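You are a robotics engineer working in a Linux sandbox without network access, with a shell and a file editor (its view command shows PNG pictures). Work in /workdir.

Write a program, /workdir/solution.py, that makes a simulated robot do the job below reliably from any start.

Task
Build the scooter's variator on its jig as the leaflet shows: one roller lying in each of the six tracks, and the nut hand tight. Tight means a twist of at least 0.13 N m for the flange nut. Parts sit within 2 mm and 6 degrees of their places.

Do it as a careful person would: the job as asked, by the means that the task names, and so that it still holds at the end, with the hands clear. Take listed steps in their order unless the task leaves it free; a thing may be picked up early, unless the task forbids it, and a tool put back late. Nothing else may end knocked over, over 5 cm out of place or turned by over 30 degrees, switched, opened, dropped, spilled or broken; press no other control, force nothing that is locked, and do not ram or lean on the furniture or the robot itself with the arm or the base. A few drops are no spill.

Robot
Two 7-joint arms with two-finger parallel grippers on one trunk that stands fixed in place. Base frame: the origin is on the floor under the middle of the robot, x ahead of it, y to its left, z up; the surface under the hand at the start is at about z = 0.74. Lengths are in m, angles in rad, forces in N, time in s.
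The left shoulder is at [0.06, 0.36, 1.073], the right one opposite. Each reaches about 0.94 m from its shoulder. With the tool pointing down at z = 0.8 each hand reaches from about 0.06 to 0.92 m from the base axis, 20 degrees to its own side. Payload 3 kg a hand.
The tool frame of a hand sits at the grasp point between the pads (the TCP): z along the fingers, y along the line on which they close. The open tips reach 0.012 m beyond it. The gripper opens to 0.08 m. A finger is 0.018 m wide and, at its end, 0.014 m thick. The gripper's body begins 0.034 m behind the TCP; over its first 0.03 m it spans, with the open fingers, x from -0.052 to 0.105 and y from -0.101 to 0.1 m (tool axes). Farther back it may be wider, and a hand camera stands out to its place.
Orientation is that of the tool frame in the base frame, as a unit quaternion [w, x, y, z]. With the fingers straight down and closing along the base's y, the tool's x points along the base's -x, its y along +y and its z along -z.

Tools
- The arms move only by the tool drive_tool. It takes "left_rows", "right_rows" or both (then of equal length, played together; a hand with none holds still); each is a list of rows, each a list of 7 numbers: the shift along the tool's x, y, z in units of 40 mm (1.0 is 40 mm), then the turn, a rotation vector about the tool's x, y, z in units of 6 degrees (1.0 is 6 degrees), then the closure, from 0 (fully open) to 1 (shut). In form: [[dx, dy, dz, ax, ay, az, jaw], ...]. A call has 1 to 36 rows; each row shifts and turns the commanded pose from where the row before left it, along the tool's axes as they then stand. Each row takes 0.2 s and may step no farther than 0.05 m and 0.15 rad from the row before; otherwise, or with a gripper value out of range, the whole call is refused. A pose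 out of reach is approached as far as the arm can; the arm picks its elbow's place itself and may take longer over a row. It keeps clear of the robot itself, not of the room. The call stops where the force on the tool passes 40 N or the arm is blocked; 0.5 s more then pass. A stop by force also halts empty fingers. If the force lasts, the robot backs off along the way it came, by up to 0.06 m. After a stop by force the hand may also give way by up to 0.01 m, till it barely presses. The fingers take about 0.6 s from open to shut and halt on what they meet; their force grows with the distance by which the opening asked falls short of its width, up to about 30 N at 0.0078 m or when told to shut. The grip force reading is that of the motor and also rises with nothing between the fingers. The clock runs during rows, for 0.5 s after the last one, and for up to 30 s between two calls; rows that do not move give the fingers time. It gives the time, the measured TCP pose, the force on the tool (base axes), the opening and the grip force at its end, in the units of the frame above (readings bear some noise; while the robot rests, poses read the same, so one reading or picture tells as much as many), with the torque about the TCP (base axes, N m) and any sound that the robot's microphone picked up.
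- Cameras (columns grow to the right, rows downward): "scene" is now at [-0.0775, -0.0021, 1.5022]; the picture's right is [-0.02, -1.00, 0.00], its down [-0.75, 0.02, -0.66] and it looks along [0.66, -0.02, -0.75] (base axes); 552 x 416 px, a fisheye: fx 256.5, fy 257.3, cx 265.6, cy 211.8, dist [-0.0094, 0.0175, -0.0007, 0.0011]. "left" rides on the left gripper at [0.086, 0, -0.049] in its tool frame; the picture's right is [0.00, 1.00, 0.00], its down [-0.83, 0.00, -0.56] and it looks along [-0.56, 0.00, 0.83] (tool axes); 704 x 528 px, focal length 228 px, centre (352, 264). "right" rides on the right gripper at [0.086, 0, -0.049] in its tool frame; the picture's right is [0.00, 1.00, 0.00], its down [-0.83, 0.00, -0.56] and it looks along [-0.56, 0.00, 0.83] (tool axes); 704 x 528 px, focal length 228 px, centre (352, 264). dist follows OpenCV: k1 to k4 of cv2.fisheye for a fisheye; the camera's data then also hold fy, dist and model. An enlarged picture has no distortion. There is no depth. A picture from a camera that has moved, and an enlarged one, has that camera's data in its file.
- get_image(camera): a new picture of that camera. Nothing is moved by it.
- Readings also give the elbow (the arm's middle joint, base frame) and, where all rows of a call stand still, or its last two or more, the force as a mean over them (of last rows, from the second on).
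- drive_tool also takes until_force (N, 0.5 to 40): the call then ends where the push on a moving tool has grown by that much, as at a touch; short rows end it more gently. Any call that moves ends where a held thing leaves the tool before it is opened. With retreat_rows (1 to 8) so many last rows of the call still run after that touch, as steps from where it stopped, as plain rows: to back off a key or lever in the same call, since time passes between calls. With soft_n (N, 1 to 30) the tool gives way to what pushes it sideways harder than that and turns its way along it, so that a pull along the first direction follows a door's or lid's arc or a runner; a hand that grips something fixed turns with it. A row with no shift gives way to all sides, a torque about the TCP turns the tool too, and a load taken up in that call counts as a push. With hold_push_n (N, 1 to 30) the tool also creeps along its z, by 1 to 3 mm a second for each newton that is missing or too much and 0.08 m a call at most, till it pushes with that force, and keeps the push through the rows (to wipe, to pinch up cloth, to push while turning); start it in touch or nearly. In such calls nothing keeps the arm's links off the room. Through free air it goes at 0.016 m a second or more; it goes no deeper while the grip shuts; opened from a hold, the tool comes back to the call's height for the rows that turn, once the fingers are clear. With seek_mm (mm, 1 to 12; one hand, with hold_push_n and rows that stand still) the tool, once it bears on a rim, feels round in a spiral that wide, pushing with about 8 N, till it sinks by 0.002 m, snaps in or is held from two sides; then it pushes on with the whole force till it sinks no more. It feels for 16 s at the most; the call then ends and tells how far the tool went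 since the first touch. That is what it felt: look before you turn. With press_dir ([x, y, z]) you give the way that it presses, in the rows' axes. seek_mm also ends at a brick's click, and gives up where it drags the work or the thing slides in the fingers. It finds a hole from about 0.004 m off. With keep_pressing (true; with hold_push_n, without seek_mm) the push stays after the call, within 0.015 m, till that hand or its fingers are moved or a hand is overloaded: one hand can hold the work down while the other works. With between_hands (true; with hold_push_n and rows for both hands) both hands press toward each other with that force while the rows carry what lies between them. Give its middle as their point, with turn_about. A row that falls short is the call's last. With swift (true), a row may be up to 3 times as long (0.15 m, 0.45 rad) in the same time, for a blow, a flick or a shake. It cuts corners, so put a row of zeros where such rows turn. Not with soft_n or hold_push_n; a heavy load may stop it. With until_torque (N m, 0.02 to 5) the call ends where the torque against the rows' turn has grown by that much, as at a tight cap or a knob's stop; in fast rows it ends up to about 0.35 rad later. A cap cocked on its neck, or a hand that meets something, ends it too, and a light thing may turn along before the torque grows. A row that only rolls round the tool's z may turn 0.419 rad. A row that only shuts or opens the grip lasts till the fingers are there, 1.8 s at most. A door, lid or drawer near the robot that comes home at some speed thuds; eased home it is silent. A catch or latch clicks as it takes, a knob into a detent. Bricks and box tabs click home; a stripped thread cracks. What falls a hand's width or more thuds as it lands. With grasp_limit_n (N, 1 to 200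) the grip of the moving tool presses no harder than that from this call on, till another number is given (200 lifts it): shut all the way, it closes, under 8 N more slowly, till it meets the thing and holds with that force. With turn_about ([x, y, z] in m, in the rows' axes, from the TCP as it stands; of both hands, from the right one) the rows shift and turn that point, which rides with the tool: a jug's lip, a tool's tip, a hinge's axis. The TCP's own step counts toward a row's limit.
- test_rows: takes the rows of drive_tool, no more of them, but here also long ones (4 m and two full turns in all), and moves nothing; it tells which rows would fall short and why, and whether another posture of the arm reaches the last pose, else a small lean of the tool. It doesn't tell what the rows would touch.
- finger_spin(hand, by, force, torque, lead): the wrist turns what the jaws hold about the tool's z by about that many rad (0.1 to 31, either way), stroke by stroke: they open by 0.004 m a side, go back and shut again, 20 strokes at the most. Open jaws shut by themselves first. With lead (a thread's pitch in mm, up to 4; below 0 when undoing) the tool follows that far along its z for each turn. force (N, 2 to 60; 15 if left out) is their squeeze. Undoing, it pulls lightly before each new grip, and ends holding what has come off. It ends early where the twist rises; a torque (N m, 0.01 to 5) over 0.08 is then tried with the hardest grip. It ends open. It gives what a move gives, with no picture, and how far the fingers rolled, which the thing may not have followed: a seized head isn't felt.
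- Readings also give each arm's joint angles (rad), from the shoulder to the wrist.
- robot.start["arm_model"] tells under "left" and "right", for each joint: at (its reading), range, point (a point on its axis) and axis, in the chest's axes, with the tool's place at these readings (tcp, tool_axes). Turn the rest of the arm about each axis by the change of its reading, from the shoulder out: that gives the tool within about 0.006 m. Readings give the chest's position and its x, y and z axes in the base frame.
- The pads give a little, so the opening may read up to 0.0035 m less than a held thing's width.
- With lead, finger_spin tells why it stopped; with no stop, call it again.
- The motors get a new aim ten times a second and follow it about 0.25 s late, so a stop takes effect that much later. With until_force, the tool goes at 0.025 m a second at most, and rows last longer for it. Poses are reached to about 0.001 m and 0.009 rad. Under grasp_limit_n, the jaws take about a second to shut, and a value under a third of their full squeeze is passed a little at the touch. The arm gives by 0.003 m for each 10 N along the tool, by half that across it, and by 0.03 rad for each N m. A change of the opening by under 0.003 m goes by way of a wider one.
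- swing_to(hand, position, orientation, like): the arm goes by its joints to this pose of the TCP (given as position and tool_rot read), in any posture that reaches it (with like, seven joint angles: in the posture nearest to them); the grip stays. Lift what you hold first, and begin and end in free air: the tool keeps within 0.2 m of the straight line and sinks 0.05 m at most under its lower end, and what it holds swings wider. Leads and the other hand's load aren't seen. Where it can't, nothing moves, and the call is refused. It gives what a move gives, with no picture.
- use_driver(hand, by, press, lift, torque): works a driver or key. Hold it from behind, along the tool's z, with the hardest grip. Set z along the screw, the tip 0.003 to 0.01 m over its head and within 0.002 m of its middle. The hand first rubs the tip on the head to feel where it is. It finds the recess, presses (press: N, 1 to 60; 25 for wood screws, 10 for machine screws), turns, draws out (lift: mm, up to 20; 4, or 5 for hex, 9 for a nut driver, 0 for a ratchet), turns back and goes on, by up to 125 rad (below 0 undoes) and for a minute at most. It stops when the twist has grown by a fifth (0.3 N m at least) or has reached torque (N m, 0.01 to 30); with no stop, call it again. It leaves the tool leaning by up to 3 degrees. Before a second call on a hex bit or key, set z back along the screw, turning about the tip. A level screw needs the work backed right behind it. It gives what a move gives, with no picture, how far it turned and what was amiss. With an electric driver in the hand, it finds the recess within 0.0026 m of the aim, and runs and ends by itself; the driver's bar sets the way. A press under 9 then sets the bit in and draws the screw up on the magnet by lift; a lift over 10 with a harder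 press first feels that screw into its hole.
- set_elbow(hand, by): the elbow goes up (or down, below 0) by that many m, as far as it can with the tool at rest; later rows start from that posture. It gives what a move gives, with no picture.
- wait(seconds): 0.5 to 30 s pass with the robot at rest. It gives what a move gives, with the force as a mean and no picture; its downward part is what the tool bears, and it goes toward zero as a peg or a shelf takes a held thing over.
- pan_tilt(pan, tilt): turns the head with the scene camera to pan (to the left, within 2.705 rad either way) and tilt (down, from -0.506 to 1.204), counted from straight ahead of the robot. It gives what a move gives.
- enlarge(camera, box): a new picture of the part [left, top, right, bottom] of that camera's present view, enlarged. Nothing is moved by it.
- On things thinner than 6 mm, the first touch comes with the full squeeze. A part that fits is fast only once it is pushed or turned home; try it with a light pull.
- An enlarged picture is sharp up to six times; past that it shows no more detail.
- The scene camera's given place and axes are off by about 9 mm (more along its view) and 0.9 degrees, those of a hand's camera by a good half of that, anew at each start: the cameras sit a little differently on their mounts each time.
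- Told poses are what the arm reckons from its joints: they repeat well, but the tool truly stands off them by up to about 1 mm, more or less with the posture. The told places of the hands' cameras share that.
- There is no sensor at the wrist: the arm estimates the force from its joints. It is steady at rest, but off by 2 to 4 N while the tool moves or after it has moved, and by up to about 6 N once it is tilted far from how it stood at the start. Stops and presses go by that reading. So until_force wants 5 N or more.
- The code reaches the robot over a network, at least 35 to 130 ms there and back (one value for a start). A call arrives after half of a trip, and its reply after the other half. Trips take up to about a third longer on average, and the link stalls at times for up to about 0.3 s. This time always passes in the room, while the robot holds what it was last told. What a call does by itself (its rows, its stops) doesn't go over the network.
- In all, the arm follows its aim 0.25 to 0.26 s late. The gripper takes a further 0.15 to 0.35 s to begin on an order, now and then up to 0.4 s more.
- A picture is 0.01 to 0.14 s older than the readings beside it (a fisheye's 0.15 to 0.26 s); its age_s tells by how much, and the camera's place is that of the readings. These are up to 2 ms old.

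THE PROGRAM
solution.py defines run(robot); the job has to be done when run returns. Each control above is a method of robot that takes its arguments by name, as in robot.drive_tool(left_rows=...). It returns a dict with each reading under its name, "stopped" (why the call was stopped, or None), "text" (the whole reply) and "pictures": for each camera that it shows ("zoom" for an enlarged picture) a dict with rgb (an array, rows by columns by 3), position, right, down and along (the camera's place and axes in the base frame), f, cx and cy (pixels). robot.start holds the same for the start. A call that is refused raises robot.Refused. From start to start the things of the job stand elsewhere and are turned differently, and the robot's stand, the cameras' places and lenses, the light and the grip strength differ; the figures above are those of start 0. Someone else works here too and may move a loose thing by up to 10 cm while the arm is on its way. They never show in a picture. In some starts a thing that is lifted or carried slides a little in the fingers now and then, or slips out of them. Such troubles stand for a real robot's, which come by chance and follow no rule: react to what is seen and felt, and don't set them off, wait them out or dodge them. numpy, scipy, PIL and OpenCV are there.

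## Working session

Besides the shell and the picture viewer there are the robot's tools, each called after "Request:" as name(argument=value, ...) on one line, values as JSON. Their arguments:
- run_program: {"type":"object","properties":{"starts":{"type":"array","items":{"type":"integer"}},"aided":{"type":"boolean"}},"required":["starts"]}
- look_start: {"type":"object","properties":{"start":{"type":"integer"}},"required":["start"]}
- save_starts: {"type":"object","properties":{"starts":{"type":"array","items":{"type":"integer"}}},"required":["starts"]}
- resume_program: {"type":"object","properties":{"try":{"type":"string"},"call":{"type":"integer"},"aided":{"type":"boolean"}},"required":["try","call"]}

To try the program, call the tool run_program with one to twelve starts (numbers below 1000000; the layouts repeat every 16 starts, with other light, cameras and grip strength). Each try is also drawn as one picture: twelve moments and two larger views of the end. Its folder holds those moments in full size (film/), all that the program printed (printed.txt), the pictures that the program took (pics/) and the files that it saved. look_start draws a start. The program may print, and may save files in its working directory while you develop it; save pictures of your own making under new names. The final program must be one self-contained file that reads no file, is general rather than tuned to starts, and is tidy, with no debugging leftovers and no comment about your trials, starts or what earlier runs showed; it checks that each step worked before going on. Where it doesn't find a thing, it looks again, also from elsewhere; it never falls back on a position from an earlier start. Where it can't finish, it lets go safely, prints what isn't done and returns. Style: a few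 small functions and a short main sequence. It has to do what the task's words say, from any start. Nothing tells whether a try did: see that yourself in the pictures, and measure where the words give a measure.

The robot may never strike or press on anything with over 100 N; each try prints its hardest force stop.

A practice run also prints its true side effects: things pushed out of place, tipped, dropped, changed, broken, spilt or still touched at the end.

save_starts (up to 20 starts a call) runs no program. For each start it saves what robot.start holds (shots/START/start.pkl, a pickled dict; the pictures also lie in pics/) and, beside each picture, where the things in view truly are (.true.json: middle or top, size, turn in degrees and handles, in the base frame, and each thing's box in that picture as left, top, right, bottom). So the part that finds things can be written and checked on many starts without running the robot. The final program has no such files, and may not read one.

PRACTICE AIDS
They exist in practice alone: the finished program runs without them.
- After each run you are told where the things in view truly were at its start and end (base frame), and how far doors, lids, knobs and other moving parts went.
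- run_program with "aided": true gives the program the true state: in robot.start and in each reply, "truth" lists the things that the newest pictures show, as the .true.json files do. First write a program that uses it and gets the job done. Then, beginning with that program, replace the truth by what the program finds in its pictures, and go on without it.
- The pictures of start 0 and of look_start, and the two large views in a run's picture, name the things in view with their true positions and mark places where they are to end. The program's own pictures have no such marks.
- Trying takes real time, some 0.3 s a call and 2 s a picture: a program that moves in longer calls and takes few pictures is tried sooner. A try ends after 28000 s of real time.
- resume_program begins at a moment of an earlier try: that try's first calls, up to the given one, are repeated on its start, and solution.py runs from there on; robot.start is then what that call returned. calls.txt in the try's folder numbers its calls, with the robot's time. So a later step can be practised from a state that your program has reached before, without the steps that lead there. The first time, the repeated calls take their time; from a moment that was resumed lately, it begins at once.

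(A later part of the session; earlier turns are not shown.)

```bash
cd /workdir; wc -l src/*.py dev/*; cat src/1_base.py src/2_shapes.py
```

```text
    96 src/1_base.py
   172 src/2_shapes.py
   191 src/3_vision.py
   190 src/4_hand.py
   146 src/5_bench.py
   171 src/6_plan.py
   391 src/7_job.py
    32 src/8_main.py
     0 dev/X0.pkl
    58 dev/ba.py
    53 dev/devlog.py
    43 dev/dimfit.py
    27 dev/dims.py
    48 dev/e1.py
    47 dev/e2.py
    18 dev/e3.py
    61 dev/e4.py
    15 dev/e5.py
     9 dev/e6.py
    33 dev/e7.py
    11 dev/e8.py
     9 dev/exp_common.py
    33 dev/geo.py
    45 dev/lib0.py
     2 dev/mk.sh
    12 dev/mont.py
     1 dev/mount0.pkl
    33 dev/t_find.py
    44 dev/t_plan.py
    28 dev/topview.py
    13 dev/truth.py
    33 dev/util.py
  2065 total
"""Builds the scooter's variator on its jig, in the order of the leaflet.

Lengths are in mm and angles in degrees, except where the robot is spoken to.
A pose is a 4 x 4 matrix. A part's frame has its origin in the middle of the
face that is down when it is built in, and its z along its axis.
"""
import itertools
from typing import NamedTuple

import cv2
import numpy as np
from scipy.optimize import least_squares
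from scipy.spatial.transform import Rotation

X, Y, Z = np.eye(3)
inv, norm = np.linalg.inv, np.linalg.norm
TABLE = 740.0


class Mishap(Exception):
    """A step went wrong, and may be tried again."""


# ------------------------------------------------------------------ geometry

def turn(vector):
    """The pose that turns about a vector by its length in degrees."""
    T = np.eye(4)
    T[:3, :3] = cv2.Rodrigues(np.radians(np.asarray(vector, float)))[0]
    return T


def shift(vector):
    T = np.eye(4)
    T[:3, 3] = vector
    return T


def placed(T, point):
    """T's orientation at another point."""
    return shift(np.asarray(point) - T[:3, 3]) @ T


def raised(T, height):
    return shift(Z * height) @ T


def spun(T, period, step):
    """A pose turned about its own axis in steps, through a period."""
    return [T @ turn(Z * angle) for angle in np.arange(0, max(period, 1), step)]


def apply(T, points):
    """Points moved by a pose, or by each of a stack of poses."""
    moved = np.asarray(points) @ np.swapaxes(T[..., :3, :3], -1, -2)
    return moved + (T[:3, 3] if T.ndim == 2 else T[..., None, :3, 3])


def lattice(xs, ys, zs):
    return np.array(list(itertools.product(xs, ys, zs)), float)


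def unit(v):
    return v / np.maximum(norm(v, axis=-1, keepdims=True), 1e-12)


def dot(a, b):
    return (a * b).sum(axis=-1)


def polar(radius, angle, z=0.0):
    a = np.radians(angle)
    return np.stack(np.broadcast_arrays(radius * np.cos(a), radius * np.sin(a), z), -1)


def bearing(v):
    return np.degrees(np.arctan2(v[..., 1], v[..., 0]))


def wrap(angle, period=360.0):
    return (angle + period / 2) % period - period / 2


def angle_between(a, b):
    return np.degrees(np.arctan2(norm(np.cross(a, b), axis=-1), dot(a, b)))


def swing(a, b):
    """The shortest turn that takes direction a to direction b."""
    return turn(unit(np.cross(a, b)) * angle_between(a, b))


def turn_vector(T):
    return np.degrees(Rotation.from_matrix(T[:3, :3]).as_rotvec())


# --------------------------------------------------------------- part shapes

def circle(radius, z, centre=(0, 0, 0), corners=48):
    return polar(radius, np.linspace(0, 360, corners + 1), z) + centre


def rectangle(x0, x1, y, z):
    return np.array([(x0, -y, z), (x1, -y, z), (x1, y, z), (x0, y, z), (x0, -y, z)])


def strokes(lines, spacing):
    """Evenly spaced points on polylines, and the lines' directions there."""
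    points, directions = [np.zeros((0, 3))], [np.zeros((0, 3))]
    for line in lines:
        steps = np.diff(np.asarray(line, float), axis=0)
        ends = np.cumsum(norm(steps, axis=1))
        count = max(1, round(ends[-1] / spacing))
        at = (np.arange(count) + 0.5) * ends[-1] / count
        k = np.searchsorted(ends, at)
        points.append(np.asarray(line)[k + 1] - unit(steps[k]) * (ends[k] - at)[:, None])
        directions.append(unit(steps[k]))
    return np.vstack(points), np.vstack(directions)


class Block(NamedTuple):
    """An obstacle: an upright cylinder, tube or box on the floor of a frame."""
    top: float
    radius: float = 0.0
    bore: float = -np.inf
    half: tuple = (0.0, 0.0)
    frame: np.ndarray = np.eye(4)

    def moved(self, T):
        return self._replace(frame=T @ self.frame)

    @property
    def summit(self):
        x, y, z, foot = self.frame[2]
        return foot + max(z, 0) * self.top + np.hypot(x, y) * (self.radius + norm(self.half))

    def distance(self, points):
        q = apply(inv(self.frame), points)
        x, y = np.abs(q[..., 0]) - self.half[0], np.abs(q[..., 1]) - self.half[1]
        out = np.hypot(np.maximum(x, 0), np.maximum(y, 0)) + np.minimum(np.maximum(x, y), 0)
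        return np.maximum(np.maximum(out - self.radius, self.bore - out), np.maximum(q[..., 2] - self.top, -q[..., 2]))


def box(x0, x1, y0, y1, top):
    return Block(top, half=((x1 - x0) / 2, (y1 - y0) / 2), frame=shift(((x0 + x1) / 2, (y0 + y1) / 2, 0)))


class Shape:
    """A turned body, given by its section (radius, height), and further edges on it.

    rings: the section's corners that show as edges (all if left out);
    posts: upright cylinders (centre, radius, foot, top);
    grain: the size of the features that a search needs;
    period: its symmetry about the axis (0 if round); reversible: alike from both ends;
    topples: it may also be found on its side or its head;
    blocks: the room it takes, beginning with the piece that is gripped.
    """

    def __init__(self, name, tint, section, rings=None, lines=(), posts=(), grain=0.6, period=0,
                 reversible=False, topples=False, blocks=None):
        self.name, self.tint, self.grain, self.period = name, np.array(tint), grain, period
        self.radius, self.height = np.max(section, axis=0)
        self.section, self.middle = np.array(section), Z * self.height / 2
        self.corners = np.vstack([circle(self.radius, z, corners=8) for z in (0, self.height)])
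        self.blocks = blocks or [Block(self.height, self.radius)]
        rings = section if rings is None else rings
        lines = [circle(r, z) for r, z in rings if r > 0] + list(lines)
        self.points, self.directions = strokes(lines, 2.5 * grain)
        self.posts = list(posts) + [(np.zeros(3), r, z0, z1) for (r, z0), (r1, z1) in zip(rings, rings[1:])
                                    if r == r1 and z1 > z0 + 3]
        solid = np.zeros((round(self.height * 10) + 3, round(self.radius * 10) + 3), np.uint8)
        cv2.fillPoly(solid, [np.round(np.array(section) * 10).astype(np.int32) + (0, 1)], 1)
        self.solid = cv2.erode(solid, np.ones((3, 3))) > 0
        flip = shift(Z * self.height) @ turn(X * 180)
        lying = shift(Z * self.radius) @ turn(Y * 90) @ shift(-self.middle)
        self.likenesses = np.array([T for end in [np.eye(4), flip][:1 + reversible]
                                    for T in spun(end, 360, period or 15)])
        step = 15 if period < 120 else 600 / self.radius / (period / 60)
        self.rests = [spun(np.eye(4), period, step)]
        if topples:
            self.rests.append([turn(Z * a) @ T for a in range(0, 180 if reversible else 360, 15)
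                               for T in spun(lying, period, 20)])
        if topples and not reversible:
            self.rests.append(spun(flip, period, step))

    def resting(self, spot, tilt, yaw):
        """The pose, tilted from upright, in which it stands just over a spot."""
        T = turn(Z * yaw) @ turn(Y * tilt) @ shift(-self.middle)
        lowest = (self.section @ (-abs(T[2, 0]), T[2, 2])).min() + T[2, 3]
        return shift(spot + Z * (0.5 - lowest)) @ T

    def contains(self, points):
        rows, columns = self.solid.shape
        r = np.minimum(np.hypot(points[..., 0], points[..., 1]) * 10 + 0.5, columns - 1)
        z = np.clip(points[..., 2] * 10 + 1.5, 0, rows - 1)
        return self.solid[z.astype(int), r.astype(int)]

    def edges(self, eye):
        """The edge points, and their directions, that show from a point in its frame."""
        points, directions = [self.points], [self.directions]
        for centre, radius, foot, top in self.posts:
            away = np.hypot(*(eye - centre)[:2])
            if away > 1.5 * radius:
                sides = bearing(eye - centre) + np.degrees(np.arccos(radius / away)) * np.array([-1, 1])
                heights = np.arange(foot + self.grain, top, 2 * self.grain)
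                points.append(centre + polar(radius, sides[:, None], heights).reshape(-1, 3))
                directions.append(np.tile(Z, (len(points[-1]), 1)))
        points, directions = np.vstack(points), np.vstack(directions)
        sight = points[:, None] + unit(eye - points)[:, None] * SIGHT_STEPS
        shows = ~self.contains(sight).any(axis=1)
        return points[shows], directions[shows]


def ring_section(inner, outer, height, bevel_in, bevel_out):
    return [(inner + bevel_in, 0), (outer - bevel_out, 0), (outer, bevel_out),
            (outer, height - bevel_out), (outer - bevel_out, height), (inner + bevel_in, height),
            (inner, height - bevel_in), (inner, bevel_in)]


def plate_outline():
    angles = np.arange(0, 361, 4)
    radii = np.interp(np.abs(wrap(angles, 120)), [0, 22, 28, 36, 44, 52, 60],
                      [42.5, 42.5, 41, 36.7, 33, 30.5, 29.6])
    return polar(radii, angles, 2)


SIGHT_STEPS = np.geomspace(0.3, 40, 14)[:, None]
PINS = polar(33, np.array([0, 120, 240]))
TRACKS = np.arange(30, 360, 60)

# Tints: how much redder than blue, how much greener than both, and the leeway in each.
GREY, BLUE, YELLOW = (-0.1, -0.02, 0.22, 0.09), (-0.87, -0.02, 0.35, 0.15), (0.69, 0.21, 0.2, 0.1)
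WOOD, RED = (0.36, 0.04, 0.15, 0.1), (0.7, -0.31, 0.45, 0.22)

SHIM = Shape("dark shim", GREY, ring_section(7, 13.5, 2, 0.35, 0.4), reversible=True)
WASHER = Shape("bright washer", GREY, ring_section(5.4, 11, 2.5, 0.4, 0.4), reversible=True)
SLEEVE = Shape("steel sleeve", GREY, ring_section(6.7, 10, 28, 0.8, 0.42), reversible=True, topples=True)
ROLLER = Shape("roller", BLUE, ring_section(2.9, 8, 13, 0, 0.75)[:-2], lines=[circle(5.7, 0), circle(5.7, 13)],
               reversible=True, topples=True)
BUSH = Shape("guide bush", GREY, [(3.7, 0), (4.45, 0), (4.9, 0.45), (4.9, 5.45), (7.75, 5.45), (7.75, 14.6),
                                  (7.35, 15), (3.7, 15), (3.15, 14.45), (3.15, 0.55)], topples=True)
NUT = Shape("flange nut", GREY, [(5.3, 0), (11.5, 0), (11.5, 1.6), (9.5, 1.6), (9.5, 14), (5.3, 14)],
            rings=[(5.25, 0), (11.5, 0.33), (11.5, 1.57), (5.27, 14)],
            lines=[circle(10.97, 14, corners=6)] + [polar(10.97, a, np.array([2, 14])) for a in range(0, 360, 60)],
            period=60, topples=True, blocks=[Block(14, 11), Block(1.6, 11.5)])
PLATE = Shape("ramp plate", YELLOW, [(6.8, 0), (29, 0), (29, 2), (12.8, 2), (12.8, 12.3), (7.6, 12.7), (6.8, 11.8)],
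              rings=[(12.8, 2.1), (12.8, 12.3), (7.6, 12.7), (6.8, 11.8)],
              lines=[plate_outline()] + [circle(5.3, 2, pin) for pin in PINS],
              grain=1, period=120, blocks=[Block(12.7, 12.8), Block(2, 42.5)])
SHEAVE = Shape("sliding sheave", GREY, [(10.3, 0), (14, 0), (45, 7.4), (45, 26), (42, 26), (42, 17.8),
                                        (13.5, 17.8), (13.5, 25.5), (10.3, 25.5)],
               rings=[(45, 7.4), (45, 26), (41.9, 26), (13.5, 25.5), (10.9, 25.5)],
               lines=[circle(2, 38.6, pin) for pin in PINS]
               + [apply(turn(Z * a), [(15, y, 17.8), (40, y, 17.8)]) for a in TRACKS for y in (-7.15, 7.15)],
               posts=[(pin, 2.9, 24, 38) for pin in PINS], grain=1, period=120,
               blocks=[Block(25.5, 13.5), Block(17.8, 45), Block(26, 45, 42)]
               + [Block(38.6, 2.9, frame=shift(pin)) for pin in PINS])
PIN = Shape("pin", GREY, [(0, 29), (2.9, 29), (2.9, 37.7), (2, 38.6), (0, 38.6)])
JIG = Shape("jig", RED, [(0, 36), (45, 36), (45, 39), (6.4, 48.5), (6.4, 88.5), (5, 90), (5, 102.5),
                         (4, 102.5), (4, 104.5), (0, 104.5)],
            rings=[(45, 39), (4, 104.5)], posts=[(np.zeros(3), 6.4, 50, 88)],
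            lines=[rectangle(-70.6, -57.3, 50.1, 14.2), circle(4, 104.5), circle(4, 104.5)]
            + [circle(4.5, 16.2, (x, y, 0)) for x in (-63, 63) for y in (-78.1, 78.1)], grain=1.2, period=360,
            blocks=[box(-75, 75, -90, 90, 14.2), Block(47, 47), Block(89, 6.4), Block(104.5, 5)])
BOARD = Shape("board", WOOD, [(0, 0), (100, 0), (100, 12), (0, 12)], rings=[], lines=[rectangle(-100, 100, 140, 12)],
              grain=2.5, period=180, blocks=[box(-100, 100, -140, 140, 12)])
```

```bash
cd /workdir; cat src/3_vision.py
```

```text
# -------------------------------------------------------------------- vision

class View:
    """A picture of a hand camera, with the poses of the camera and the tool."""

    def __init__(self, picture, tool, mount, gap, white):
        self.rgb, self.focal, self.white = picture["rgb"], picture["f"], white
        self.centre = np.array([picture["cx"], picture["cy"]]) - 0.5
        self.tool, self.camera, self.gap = tool, tool @ mount, gap
        self.eye = self.camera[:3, 3]
        self.levels = {}

    def pixels(self, points):
        q = (points - self.eye) @ self.camera[:3, :3]
        return q[..., :2] / np.maximum(q[..., 2:], 1) * self.focal + self.centre

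    def on_level(self, pixels, z):
        """The points at height z that show at some pixels."""
        rays = (pixels - self.centre) / self.focal @ self.camera[:3, :2].T + self.camera[:3, 2]
        return self.eye + rays * (z - self.eye[2]) / np.minimum(rays[..., 2:], -1e-3)

    def scale(self, point):
        """Pixels to the mm at a point."""
        return self.focal / ((point - self.eye) @ self.camera[:3, 2])

    def shows(self, points):
        """Which points are in the picture and not behind the hand."""
        uv = self.pixels(points)
        shown = ((uv > 2) & (uv < np.array(self.rgb.shape[1::-1]) - 3)).all(axis=-1)
        here, eye = apply(inv(self.tool), points), apply(inv(self.tool), self.eye)
        for x in (-9.5, 0, 9.5):
            part = (x - here[..., 0]) / (eye[0] - here[..., 0])
            y, z = np.moveaxis(here + (eye - here) * part[..., None], -1, 0)[1:]
            y = np.abs(y) - self.gap / 2 - np.clip(-7 - z, 0, 17) * 0.6
            shown &= ~((part > 0) & (part < 1) & ((z < -32) | ((z < 12.5) & (y > -0.3) & (y < 15.5))))
        return shown

    def colours(self, points):
        uv = self.pixels(points).astype(np.float32).reshape(-1, points.shape[-2], 2)
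        found = cv2.remap(self.rgb, uv, None, cv2.INTER_LINEAR, borderMode=cv2.BORDER_REPLICATE)
        return found.reshape(points.shape).astype(np.float32)

    def patches(self, tint, size, least, region, known=()):
        """Yields the pixels, fullest first, where a tint fills a least share of a square this many mm wide.

        known: bodies (sets of points) to leave out; the caller may add to them on the way."""
        colours = cv2.resize(self.rgb, None, fx=0.25, fy=0.25, interpolation=cv2.INTER_AREA)
        red, green, blue = np.moveaxis(np.log((colours + 1.0) / self.white), -1, 0)
        pixels = np.moveaxis(np.indices(red.shape)[::-1], 0, -1) * 4 + 1.5
        mask = np.hypot((red - blue - tint[0]) / tint[2], (green - (red + blue) / 2 - tint[1]) / tint[3]) < 1
        mask = np.float32(mask & region(self.on_level(pixels, TABLE + 12)))
        width = int(size * self.scale(self.on_level(pixels.mean(axis=(0, 1)), TABLE)) / 8) * 2 + 1
        for _ in range(12):
            for points in known:
                if self.shows(points).any():
                    cv2.fillConvexPoly(mask, cv2.convexHull(np.int32(self.pixels(points) / 4)), 0)
            fill = cv2.blur(mask, (width, width), borderType=cv2.BORDER_CONSTANT)
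            _, most, _, (u, v) = cv2.minMaxLoc(cv2.GaussianBlur(fill, (0, 0), width / 6))
            if most < least:
                return
            yield pixels[v, u]
            cv2.circle(mask, (u, v), width * 3 // 4, 0, -1)

    def level(self, shrink):
        """The picture's slopes at 1 / shrink of its size, their noise, and a map of its
        edges as complex numbers: strength up to 1, and twice the normal's angle."""
        if shrink not in self.levels:
            image = cv2.GaussianBlur(np.sqrt(self.rgb.astype(np.float32) + 4), (0, 0), 0.45 * shrink + 0.5)
            image = cv2.warpAffine(image, np.eye(2, 3) / shrink, (round(image.shape[1] / shrink),
                                                                 round(image.shape[0] / shrink)),
                                   borderMode=cv2.BORDER_REPLICATE)
            gx, gy = (cv2.Scharr(image, -1, *order) / 32 for order in ((1, 0), (0, 1)))
            double = ((gx + 1j * gy) ** 2).sum(axis=2)
            size = np.sqrt(np.abs(double)).astype(np.float32) + 1e-6
            noise = 2.5 * np.median(size) + 0.02
            crest = (size / cv2.dilate(size, np.ones((3, 3)))) ** 2
            edges = double / (size ** 2 + (1.5 * noise) ** 2) * crest
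            self.levels[shrink] = gx, gy, noise, edges.astype(np.complex64)
        return self.levels[shrink]

    def outline(self, shape, T):
        """The visible edge points of a posed shape, their pixels and their normals there."""
        points, directions = shape.edges(apply(inv(T), self.eye))
        world = apply(T, points)
        shown = self.shows(world)
        uv = self.pixels(world[shown])
        along = unit(self.pixels(apply(T, points[shown] + 0.1 * directions[shown])) - uv)
        return points[shown], uv, along[:, ::-1] * (1, -1)

    def crossings(self, uv, normals, shrink, span):
        """Offsets and strengths of the edges that cross the normals near the pixels."""
        gx, gy, noise, _ = self.level(shrink)
        steps = np.arange(-span - 1, span + 2)
        at = (uv[:, None] / shrink + normals[:, None] * steps[:, None]).astype(np.float32)
        gx, gy = (cv2.remap(g, at, None, cv2.INTER_LINEAR) for g in (gx, gy))
        nx, ny = normals.T[:, :, None, None]
        across, aside = norm(gx * nx + gy * ny, axis=2), norm(gx * ny - gy * nx, axis=2)[:, 1:-1]
        before, here, after = across[:, :-2], across[:, 1:-1], across[:, 2:]
        peak = (here > before) & (here >= after)
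        offsets = steps[1:-1] + peak * (after - before) / (4 * here - 2 * before - 2 * after + 1e-9 + ~peak)
        size = np.maximum(here - 1.5 * aside, 0) ** 2
        return offsets * shrink, peak * size / (size + noise ** 2)


def grain_in(view, shape, T):
    """How far the picture may be shrunk for a search of this shape."""
    return max(1.0, round(2 * view.scale(T[:3, 3]) * shape.grain) / 2)


def search(view, shape, guesses, reach):
    """Slides each guessed pose over the picture by up to reach; gives (score, pose), best first."""
    shrink = grain_in(view, shape, guesses[0])
    span = int(reach * view.scale(guesses[0][:3, 3]) / shrink) + 1
    edges = np.pad(view.level(shrink)[3], span + 1)
    slides = np.mgrid[-span:span + 1, -span:span + 1].reshape(2, -1)
    found = []
    for T in guesses:
        _, uv, normals = view.outline(shape, T)
        if len(uv) < 12:
            continue
        u, v = np.round(uv / shrink).astype(int).T + span + 1
        met = edges.take((v * edges.shape[1] + u)[:, None] + slides[1] * edges.shape[1] + slides[0])
        scores = ((normals @ (1, -1j)).astype(np.complex64) ** 2 @ met).real / len(uv)
        middle = apply(T, shape.middle)
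        moved = view.on_level(view.pixels(middle) + slides[:, scores.argmax()] * shrink, middle[2])
        found.append((scores.max(), shift(moved - middle) @ T))
    return sorted(found, key=lambda item: -item[0])


def refine(view, shape, T, slack, axes=np.eye(4)):
    """Fits a shape's edges to the picture's; gives (share of edges met, pose).

    slack: how far it is likely to shift along and turn about the given axes."""
    middle = placed(axes, apply(T, shape.middle))
    start = inv(middle) @ T
    slack = np.maximum(np.array(slack, float), 1e-4)
    x, coarse = np.zeros(6), grain_in(view, shape, T)

    def posed(change):
        return middle @ shift(change[:3]) @ turn(change[3:]) @ start

    for shrink in (coarse, max(1.0, round(coarse) / 2), max(1.0, round(coarse / 2) / 2)):
        points, uv, normals = view.outline(shape, posed(x))
        if len(uv) < 12:
            return 0.0, T
        slopes = np.stack([((view.pixels(apply(posed(x + 0.01 * e), points)) - uv) * normals).sum(1) * 100
                           for e in np.eye(6)], axis=1)
        offsets, strengths = view.crossings(uv, normals, shrink, 6)
        step = np.zeros(6)
        for width in np.geomspace(2.2, 0.7, 8) * shrink:
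            votes = strengths * np.exp(-0.5 * ((offsets - (slopes @ step)[:, None]) / width) ** 2)
            total = votes.sum(axis=1) + 1e-9
            weighted = slopes.T * total / (total + 0.3) / (3 * width) ** 2
            step = np.linalg.solve(weighted @ slopes + np.diag(slack ** -2),
                                   weighted @ ((votes * offsets).sum(axis=1) / total) - x / slack ** 2)
        x = x + step
    misses = (offsets - (slopes @ step)[:, None]) / shrink
    return (strengths * np.exp(-0.5 * misses ** 2)).max(axis=1).mean(), posed(x)


def locate(view, shape, guesses, reach, slack, keep=3):
    """The best fit (score, pose) of a shape near some guessed poses."""
    fits = [refine(view, shape, T, slack) for _, T in search(view, shape, guesses, reach)[:keep]]
    return max(fits, key=lambda fit: fit[0], default=(0.0, guesses[0]))


LENS = np.array([[0, -0.8271, -0.5621, 86], [1, 0, 0, 0], [0, -0.5621, 0.8271, -49], [0, 0, 0, 1]])


def fit_mount(views, seen, jig):
    """The camera's pose on the hand, and the jig's, under which all views of the jig agree.

    seen: the jig's pose as fitted in each view. Also gives each view's error."""
    marks = np.vstack([rectangle(-63, 63, 78, 16)[:4], circle(45, 38.7, corners=4)[:4], [Z * 105] * 2])
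    local = [apply(inv(view.camera) @ T, marks) for view, T in zip(views, seen)]

    def unpack(x):
        return LENS @ shift(x[:3]) @ turn(x[3:6]), jig @ shift(x[6:9]) @ turn(Z * x[9])

    def errors(x):
        mount, T = unpack(x)
        misses = []
        for view, true in zip(views, local):
            q = apply(inv(view.tool @ mount) @ T, marks)
            misses.append((q[:, :2] / q[:, 2:] - true[:, :2] / true[:, 2:]) * true[:, 2:])
        return np.ravel(misses)

    x = least_squares(errors, np.zeros(10), loss="soft_l1", f_scale=0.3).x
    return *unpack(x), np.sqrt((errors(x).reshape(len(views), -1) ** 2).mean(axis=1))
```

```bash
cd /workdir; cat src/4_hand.py src/5_bench.py
```

```text
# --------------------------------------------------------------------- hands

OPENING = 7.0  # how much wider than a part the jaws stand around it

# Points on a finger, from its shut to its open place, and on the rest of the hand.
FINGER = np.vstack([[(side * x, y, z) for x, z in ((9, -7), (9, 0), (9, 7.5), (7.7, 10.7), (4.5, 12))
                     for side in (-1, 1) for y in np.linspace(0, 14 + OPENING / 2, 5)],
                    lattice([0], np.linspace(0, 14 + OPENING / 2, 5), [12]),
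                    lattice((-10, 0, 10), (0, 8, 16, 23), [-15]), lattice((-10, 0, 10), (0, 10, 20, 29), [-24])])
BODY = np.vstack([lattice((-14, -5, 5, 14), range(-100, 101, 10), [-31]),
                  lattice((-24, 24), range(-102, 103, 17), [-43]), lattice((-33, 33), range(-102, 103, 34), (-65, -95)),
                  lattice((-54, -43, -32), (-21, -7, 7, 21), [-42]), lattice([-56], (-21, 0, 21), (-58, -75)),
                  lattice((45, 58), (-20, 0, 20), [-55]), lattice((70, 82), range(-26, 27, 13), [-41]),
                  lattice((95, 107), range(-26, 27, 13), [-47]), lattice([115], (-26, 0, 26), [-75])]
                 + [circle(68, z, corners=8)[:-1] for z in (-125, -190, -255)])


def hand_points(gap):
    finger = FINGER + Y * gap / 2
    return np.vstack([finger, finger * (1, -1, 1), BODY])


def attitude(yaw, tip=0.0):
    """The tool pointing down, turned by yaw and tipped about its closing line (camera up)."""
    return turn(Z * yaw) @ turn(Y * (180 + tip))


def taut(heights):
    """The heights of a string pulled tight over some heights."""
    string = heights.copy()
    for a, b in itertools.combinations(range(len(heights)), 2):
        string[a:b + 1] = np.maximum(string[a:b + 1], np.linspace(heights[a], heights[b], b - a + 1))
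    return string


class Hand:
    """One arm with its gripper and camera."""

    def __init__(self, robot, side):
        self.robot, self.side = robot, side
        self.sign = 1 if side == "left" else -1
        self.shoulder = np.array([60, 360 * self.sign, 1073])
        self.home = shift((400, 480 * self.sign, 1000)) @ attitude(0)
        self.reading, self.jaw = robot.start, 0.0
        self.mount, self.offset, self.white = LENS, np.zeros(3), np.ones(3)
        self.aim = self.pose

    def read(self, name):
        return self.reading[f"{self.side}_{name}"]

    @property
    def pose(self):
        T = shift(np.array(self.read("position")) * 1000 + self.offset)
        T[:3, :3] = Rotation.from_quat(np.roll(self.read("tool_rot"), -1)).as_matrix()
        return T

    @property
    def gap(self):
        return self.read("width") * 1000

    def posture(self, T):
        """Shoulder to wrist distance, and the three wrist angles, with the elbow up."""
        z = T[..., :3, 2]
        forearm = flange = T[..., :3, 3] - 207 * z - self.shoulder
        for _ in range(4):
            out = unit(forearm - z * dot(forearm, z)[..., None])
            wrist = flange - 88 * out
            length = norm(wrist, axis=-1)
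            bend = 0.21 + np.arccos(np.minimum((length ** 2 + 392.8 ** 2 - 326.6 ** 2) / (785.6 * length), 1))
            hinge = unit(np.cross(Z, wrist))
            forearm = unit(wrist * np.cos(bend)[..., None] + np.cross(hinge, wrist) * np.sin(bend)[..., None])
        roll = -self.sign * np.degrees(np.arctan2(dot(T[..., :3, 1], out), -dot(T[..., :3, 0], out)))
        return length, angle_between(hinge, np.cross(out, z)), angle_between(forearm, z), wrap(roll + 45) - 45

    def strain(self, T):
        """How awkward poses are: 0 is easy, and 1 is the limit of the arm."""
        length, twist, bend, roll = self.posture(T)
        parts = [(length - 660) / 54, (360 - length) / 80, (twist - 25) / 95, (30 - bend) / 25,
                 (np.abs(roll + 45) - 115) / 40]
        return norm(np.maximum(parts, 0), 4, axis=0)

    def split(self, T):
        """An orientation as a lean from straight down and a yaw within the wrist's range."""
        lean = swing(-Z, T[:3, 2])
        yaw = bearing(-(inv(lean) @ T)[:3, 0])
        nominal = bearing(T[:3, 3] - self.shoulder) + self.sign * self.posture(T)[3]
        return turn_vector(lean), nominal + wrap(yaw - nominal)

    def path(self, start, end, step):
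        """Poses from start to end, eased at both ends, that keep the wrist in its range."""
        (lean, yaw), (lean_end, yaw_end) = self.split(start), self.split(end)
        way = end[:3, 3] - start[:3, 3]
        ease = 0.7 if step > 10 else 0.0
        rows = max(norm(way) / step, np.hypot(norm(lean_end - lean), yaw_end - yaw) / 8)
        parts = np.linspace(0, 1, int(rows * (1 + 0.57 * ease)) + 2)[1:]
        return [shift(start[:3, 3] + way * s) @ turn(lean + (lean_end - lean) * s)
                @ attitude(yaw + (yaw_end - yaw) * s)
                for s in (1 - ease) * parts + ease * parts ** 2 * (3 - 2 * parts)]

    def rows(self, poses, stride):
        """The robot's rows for some poses, cut up where they would be too long."""
        rows = []
        for a, b in zip([self.aim] + poses, poses):
            way, rotation = (inv(a) @ b)[:3, 3], turn_vector(inv(a) @ b)
            count = int(max(norm(way) / 49, norm(rotation) / 8.5) / stride) + 1
            rows += [[*(apply(turn(-rotation * k / count), way) / count / 40).tolist(),
                      *(rotation / count / 6).tolist(), self.jaw] for k in range(count)]
        return rows

    def play(self, poses, trust=0.0, **options):
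        """Drives through the poses; gives the reason for a stop, if any.

        trust: the share by which the robot takes its next start from where the tool came to rest."""
        rows = self.rows(poses, 3 if options.get("swift") else 1)
        for k in range(0, len(rows), 36):
            self.reading = self.robot.drive_tool(**{f"{self.side}_rows": rows[k:k + 36]}, **options)
            if self.reading["stopped"]:
                self.aim = self.pose
                return self.reading["stopped"]
        miss = inv(poses[-1]) @ self.pose
        if norm(miss[:3, 3]) > 6:
            self.aim = self.pose
            return "out of reach"
        self.aim = poses[-1] @ shift(trust * miss[:3, 3]) @ turn(trust * turn_vector(miss))
        return None

    def follow(self, poses):
        """Drives through free air."""
        stop = self.play(poses + poses[-1:], 0.3)
        if stop:
            raise Mishap(f"the {self.side} hand was stopped: {stop}")

    def move(self, goal, step=45.0):
        self.follow(self.path(self.aim, goal, step))

    def feel(self, goal, step=4.0, force=8.0):
        """Moves slowly till it touches something; gives the way that is left."""
        if not self.play(self.path(self.aim, goal, step), until_force=force):
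            return 0.0
        return norm((goal - self.pose)[:3, 3])

    def travel(self, goal, blocks, load=FINGER[:0], land=True):
        """Goes to a pose, or else to just over it, as low as the blocks on the way allow."""
        poses = np.array([self.aim] + self.path(self.aim, goal, 45))
        points = apply(poses, np.vstack([hand_points(max(self.gap, 80 * (1 - self.jaw))), load]))
        floor = np.full(points.shape[:2], TABLE + 58)
        for block in blocks:
            if block.summit > TABLE + 45:
                near = block.distance(points * (1, 1, 0) + Z * block.frame[2, 3]) < 28
                floor[near] = np.maximum(floor[near], block.summit + 15)
        lifts = taut(np.maximum(floor - points[..., 2], 0).max(axis=1))
        route = [raised(T, lift) for T, lift in zip(poses, lifts)]
        self.follow(self.path(self.aim, route[0], 25) + route[1:] + self.path(route[-1], goal, 25)[:99 * land])

    def settle(self, goal, across, within):
        """Comes in to a pose anew, always from the same side, till it is close in one direction."""
        aim = goal
        for _ in range(8):
            self.follow([shift(3 * across + 4 * Z) @ aim] * 2 + [aim] * 2)
            miss = (self.pose - goal)[:3, 3]
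            if abs(miss @ across) < within:
                return
            aim = shift(-0.7 * miss) @ aim

    def set_gap(self, gap, move=True):
        self.jaw = float(np.clip(1 - gap / 80, 0, 1))
        if move:
            self.play([self.aim])

    def facing(self, point, distance, yaw, tip=0.0):
        """The nearest easy pose to that from which the camera faces a point."""
        camera = attitude(yaw, tip) @ self.mount
        T = placed(attitude(yaw, tip), point - distance * camera[:3, 2] - camera[:3, 3])
        back = unit((self.shoulder - point) * (1, 1, 0))
        poses = np.array([shift(back * pull) @ T for pull in range(0, 300, 10)])
        return poses[np.maximum(self.strain(poses), 0.8).argmin()]

    def look(self, point, radius):
        """An enlarged view of what lies within a radius of a point."""
        q = apply(inv(self.pose @ self.mount), np.vstack([circle(radius, 0), circle(0, radius / 2)]) + point)
        uv = np.clip(q[:, :2] / np.maximum(q[:, 2:], 1) * 228 + (352, 264), 0, (704, 528))
        half = np.array([352, 264]) * max(1 / 6, *np.ptp(uv, axis=0) / (704, 528))
        middle = np.clip((uv.min(axis=0) + uv.max(axis=0)) / 2, half, (704, 528) - half)
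        frame = [*(middle - half).tolist(), *(middle + half).tolist()]
        picture = self.robot.enlarge(camera=self.side, box=frame)["pictures"]["zoom"]
        lens = np.eye(4)
        lens[:3, :3] = Rotation.from_matrix(np.stack([picture[k] for k in ("right", "down", "along")], 1)).as_matrix()
        return View(picture, placed(lens @ inv(LENS), self.pose[:3, 3]), self.mount, self.gap, self.white)


# ----------------------------------------------------------------- the bench

TABLE_TOP = box(0, 2000, -2000, 2000, TABLE)
# In the jig's frame: its white label, the room that the work takes, and what stands behind it.
LABEL = strokes([rectangle(-68, -60, 47, 14.2)], 1)[0]
WORK = np.vstack([circle(47, 36), circle(47, 78), circle(8, 108)])
FURNITURE = [box(36, 450, -585, -214, 90), box(175, 450, -220, 240, 260), box(50, 450, 200, 390, 35),
             box(68, 450, 440, 700, 45)]
# The pegs and rails on the right and the left board, and how high parts lie on their pegs.
PEGS = {-1: [box(x - 5, x + 5, y - 9, y + 9, 17) for x in (0, 60) for y in (-80, 0, 80)]
        + [Block(19, 3, frame=shift((-60, y, 0))) for y in (-80, 0, 80)],
        1: [Block(26, 7, frame=shift((-60, y, 0))) for y in (-95, -30, 35, 100)]
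        + [Block(26, 10, frame=shift((38, y, 0))) for y in (-65, 70)]}
STANDS = {SHIM: 10, WASHER: 10, PLATE: 11.5}
ORDER = [SHIM, SLEEVE, SHEAVE] + [ROLLER] * 6 + [PLATE] + [BUSH] * 3 + [WASHER, NUT]


class Part:
    """A shape at a pose, and how well it fitted a picture there."""

    def __init__(self, shape, pose, score=1.0):
        self.shape, self.pose, self.score = shape, pose, score
        self.middle = apply(pose, shape.middle)
        self.blocks = [block.moved(pose) for block in shape.blocks]
        self.hull = self.middle + 1.15 * (apply(pose, shape.points) - self.middle)

    def overlaps(self, other):
        return norm((self.middle - other.middle)[:2]) < max(self.shape.radius, other.shape.radius) + 3


def on_its_side(T):
    """A lying part's pose, rolled so that its y is level, as the jaws will roll it."""
    roll = -np.degrees(np.arctan2(T[2, 1], -T[2, 0]))
    return T @ turn(Z * roll) if abs(T[2, 2]) < 0.5 else T


class Bench:
    """What is known of the table: the jig and what is built on it, the boards and the loose parts."""

    def __init__(self, hands):
        self.hands, self.jig, self.furniture = hands, None, []
        self.boards, self.sightings, self.built = {}, [], []
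        self.last_place = np.zeros(3)
        self.setbacks, self.chance = 0, np.random.default_rng(0)

    def whim(self, count):
        """Random costs that grow with each setback, so that what failed isn't tried the same way again."""
        return self.chance.random(count) * min(self.setbacks, 4)

    def fitted(self, shape):
        return [part for part in self.built if part.shape is shape]

    def move_built(self, part, T):
        """Corrects the pose of a built part; what lies on the sheave goes round with it."""
        change = T @ inv(part.pose)
        self.built = [Part(other.shape, change @ other.pose, other.score)
                      if other is part or (other.shape in (ROLLER, PLATE, BUSH) and part.shape is SHEAVE) else other
                      for other in self.built]

    @staticmethod
    def settled(shape, T):
        """A part that was let go just over the table, as it will come to rest."""
        spot = apply(T, shape.middle) * (1, 1, 0) + Z * (TABLE - 0.5)
        upright = abs(T[2, 2]) > 0.5
        return Part(shape, shape.resting(spot, 0 if upright else 90, bearing(T[:3, 0 if upright else 2])), 0.99)

    def missing(self, shape):
        """How many parts of a shape are still to be built in."""
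        return ORDER.count(shape) - len(self.fitted(shape))

    @property
    def loose(self):
        """The loose parts: the best sightings, one for each place and no more of a shape than there are."""
        parts = []
        for part in sorted(self.sightings, key=lambda part: -part.score):
            if (sum(other.shape is part.shape for other in parts) < self.missing(part.shape)
                    and not any(part.overlaps(other) for other in parts)):
                parts.append(part)
        return parts

    def set_jig(self, jig):
        self.jig = jig
        self.furniture = [block.moved(jig) for block in FURNITURE + JIG.blocks]

    def blocks(self, but=None):
        """All obstacles, but for one part."""
        parts = self.loose + self.built + list(self.boards.values())
        parts = [part for part in parts if part is not but]
        return ([TABLE_TOP] + self.furniture + [block for part in parts for block in part.blocks]
                + [peg.moved(board.pose) for side, board in self.boards.items() for peg in PEGS[side]])

    def open_ground(self, points):
        """Which points lie over the table's top, clear of the furniture and of the jig's bright spots."""
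        x, y, _ = np.moveaxis(apply(inv(self.jig), points), -1, 0)
        clear = [block.distance(points) > 0 for block in self.furniture[:len(FURNITURE)]]
        return np.all(clear + [np.abs(x + 22) < 208, np.abs(y) < 610,
                               np.hypot(np.abs(x) - 63, np.abs(y) - 78) > 9,
                               (np.abs(x + 63) > 9) | (np.abs(y) > 53)], axis=0)

    def supports(self, shape, view, pixel, height):
        """The points on which a part can rest if it shows at a pixel and its middle is so high."""
        slabs = [board.blocks[0] for board in self.boards.values()] + [JIG.blocks[0].moved(self.jig)]
        found = []
        for slab, lift in [(None, 0)] + [(slab, slab.top + stand) for slab in slabs
                                         for stand in {0, STANDS.get(shape, 0)}]:
            point = view.on_level(pixel, TABLE + lift + height) * (1, 1, 0) + Z * (TABLE + 6)
            if slab.distance(point) < 4 if slab else all(other.distance(point) > -2 for other in slabs):
                found.append(point + Z * (lift - 6))
        return found

    def recognise(self, view, pixel, shape, reach):
        """The part of a shape, at rest in any way, that best fits the picture near a pixel."""
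        sag = 6 if shape.period == 120 else 0.7
        fits = [(0.0, np.eye(4))]
        for rests in shape.rests:
            tilt = sag if abs(rests[0][2, 2]) > 0.5 else 5
            for point in self.supports(shape, view, pixel, apply(rests[0], shape.middle)[2]):
                fits.append(locate(view, shape, [shift(point) @ T for T in rests], reach, (5, 5, sag, tilt, tilt, 10)))
        score, T = max(fits, key=lambda fit: fit[0])
        return Part(shape, on_its_side(T), score)

    def find_board(self, view, side):
        for pixel in itertools.islice(view.patches(WOOD, 200, 0.5, self.open_ground), 1):
            point = view.on_level(pixel, TABLE + 12) - Z * 12
            guesses = [shift(point + X * x) @ T for T in BOARD.rests[0] for x in (-20, 20)]
            score, T = locate(view, BOARD, guesses, 45, (9, 9, 0.3, 0.1, 0.1, 3))
            if score > 0.5:
                self.boards[side] = Part(BOARD, T @ turn(Z * 180 * (T[0, 0] < 0)), score)

    def find_parts(self, view):
        """Takes note of the loose parts in a picture."""
        known = [apply(self.jig, WORK)] + [part.hull for part in self.loose if part.score > 0.7]
        for shapes in ([SHEAVE], [PLATE], [ROLLER], [BUSH, NUT, SLEEVE, SHIM, WASHER]):
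            size, least, reach = (70, 0.3, 22) if shapes[0].period == 120 else (15, 0.15, 9)
            shapes = [shape for shape in shapes if self.missing(shape)]
            for pixel in view.patches(shapes[0].tint, size, least, self.open_ground, known) if shapes else ():
                parts = [self.recognise(view, pixel, shape, reach) for shape in shapes]
                parts = [part for part in parts if part.score > (0.3 if part.shape is ROLLER else 0.42)]
                known += [part.hull for part in sorted(parts, key=lambda part: part.score)[-1:]]
                self.sightings += [part for part in parts if self.open_ground(part.middle * (1, 1, 0) + Z * 750)
                                   and view.shows(part.middle + circle(14, 0)).all()]

    def forget(self, point, radius, axes=(1, 1, 0)):
        self.sightings = [part for part in self.sightings if norm((part.middle - point) * axes) > radius]
```

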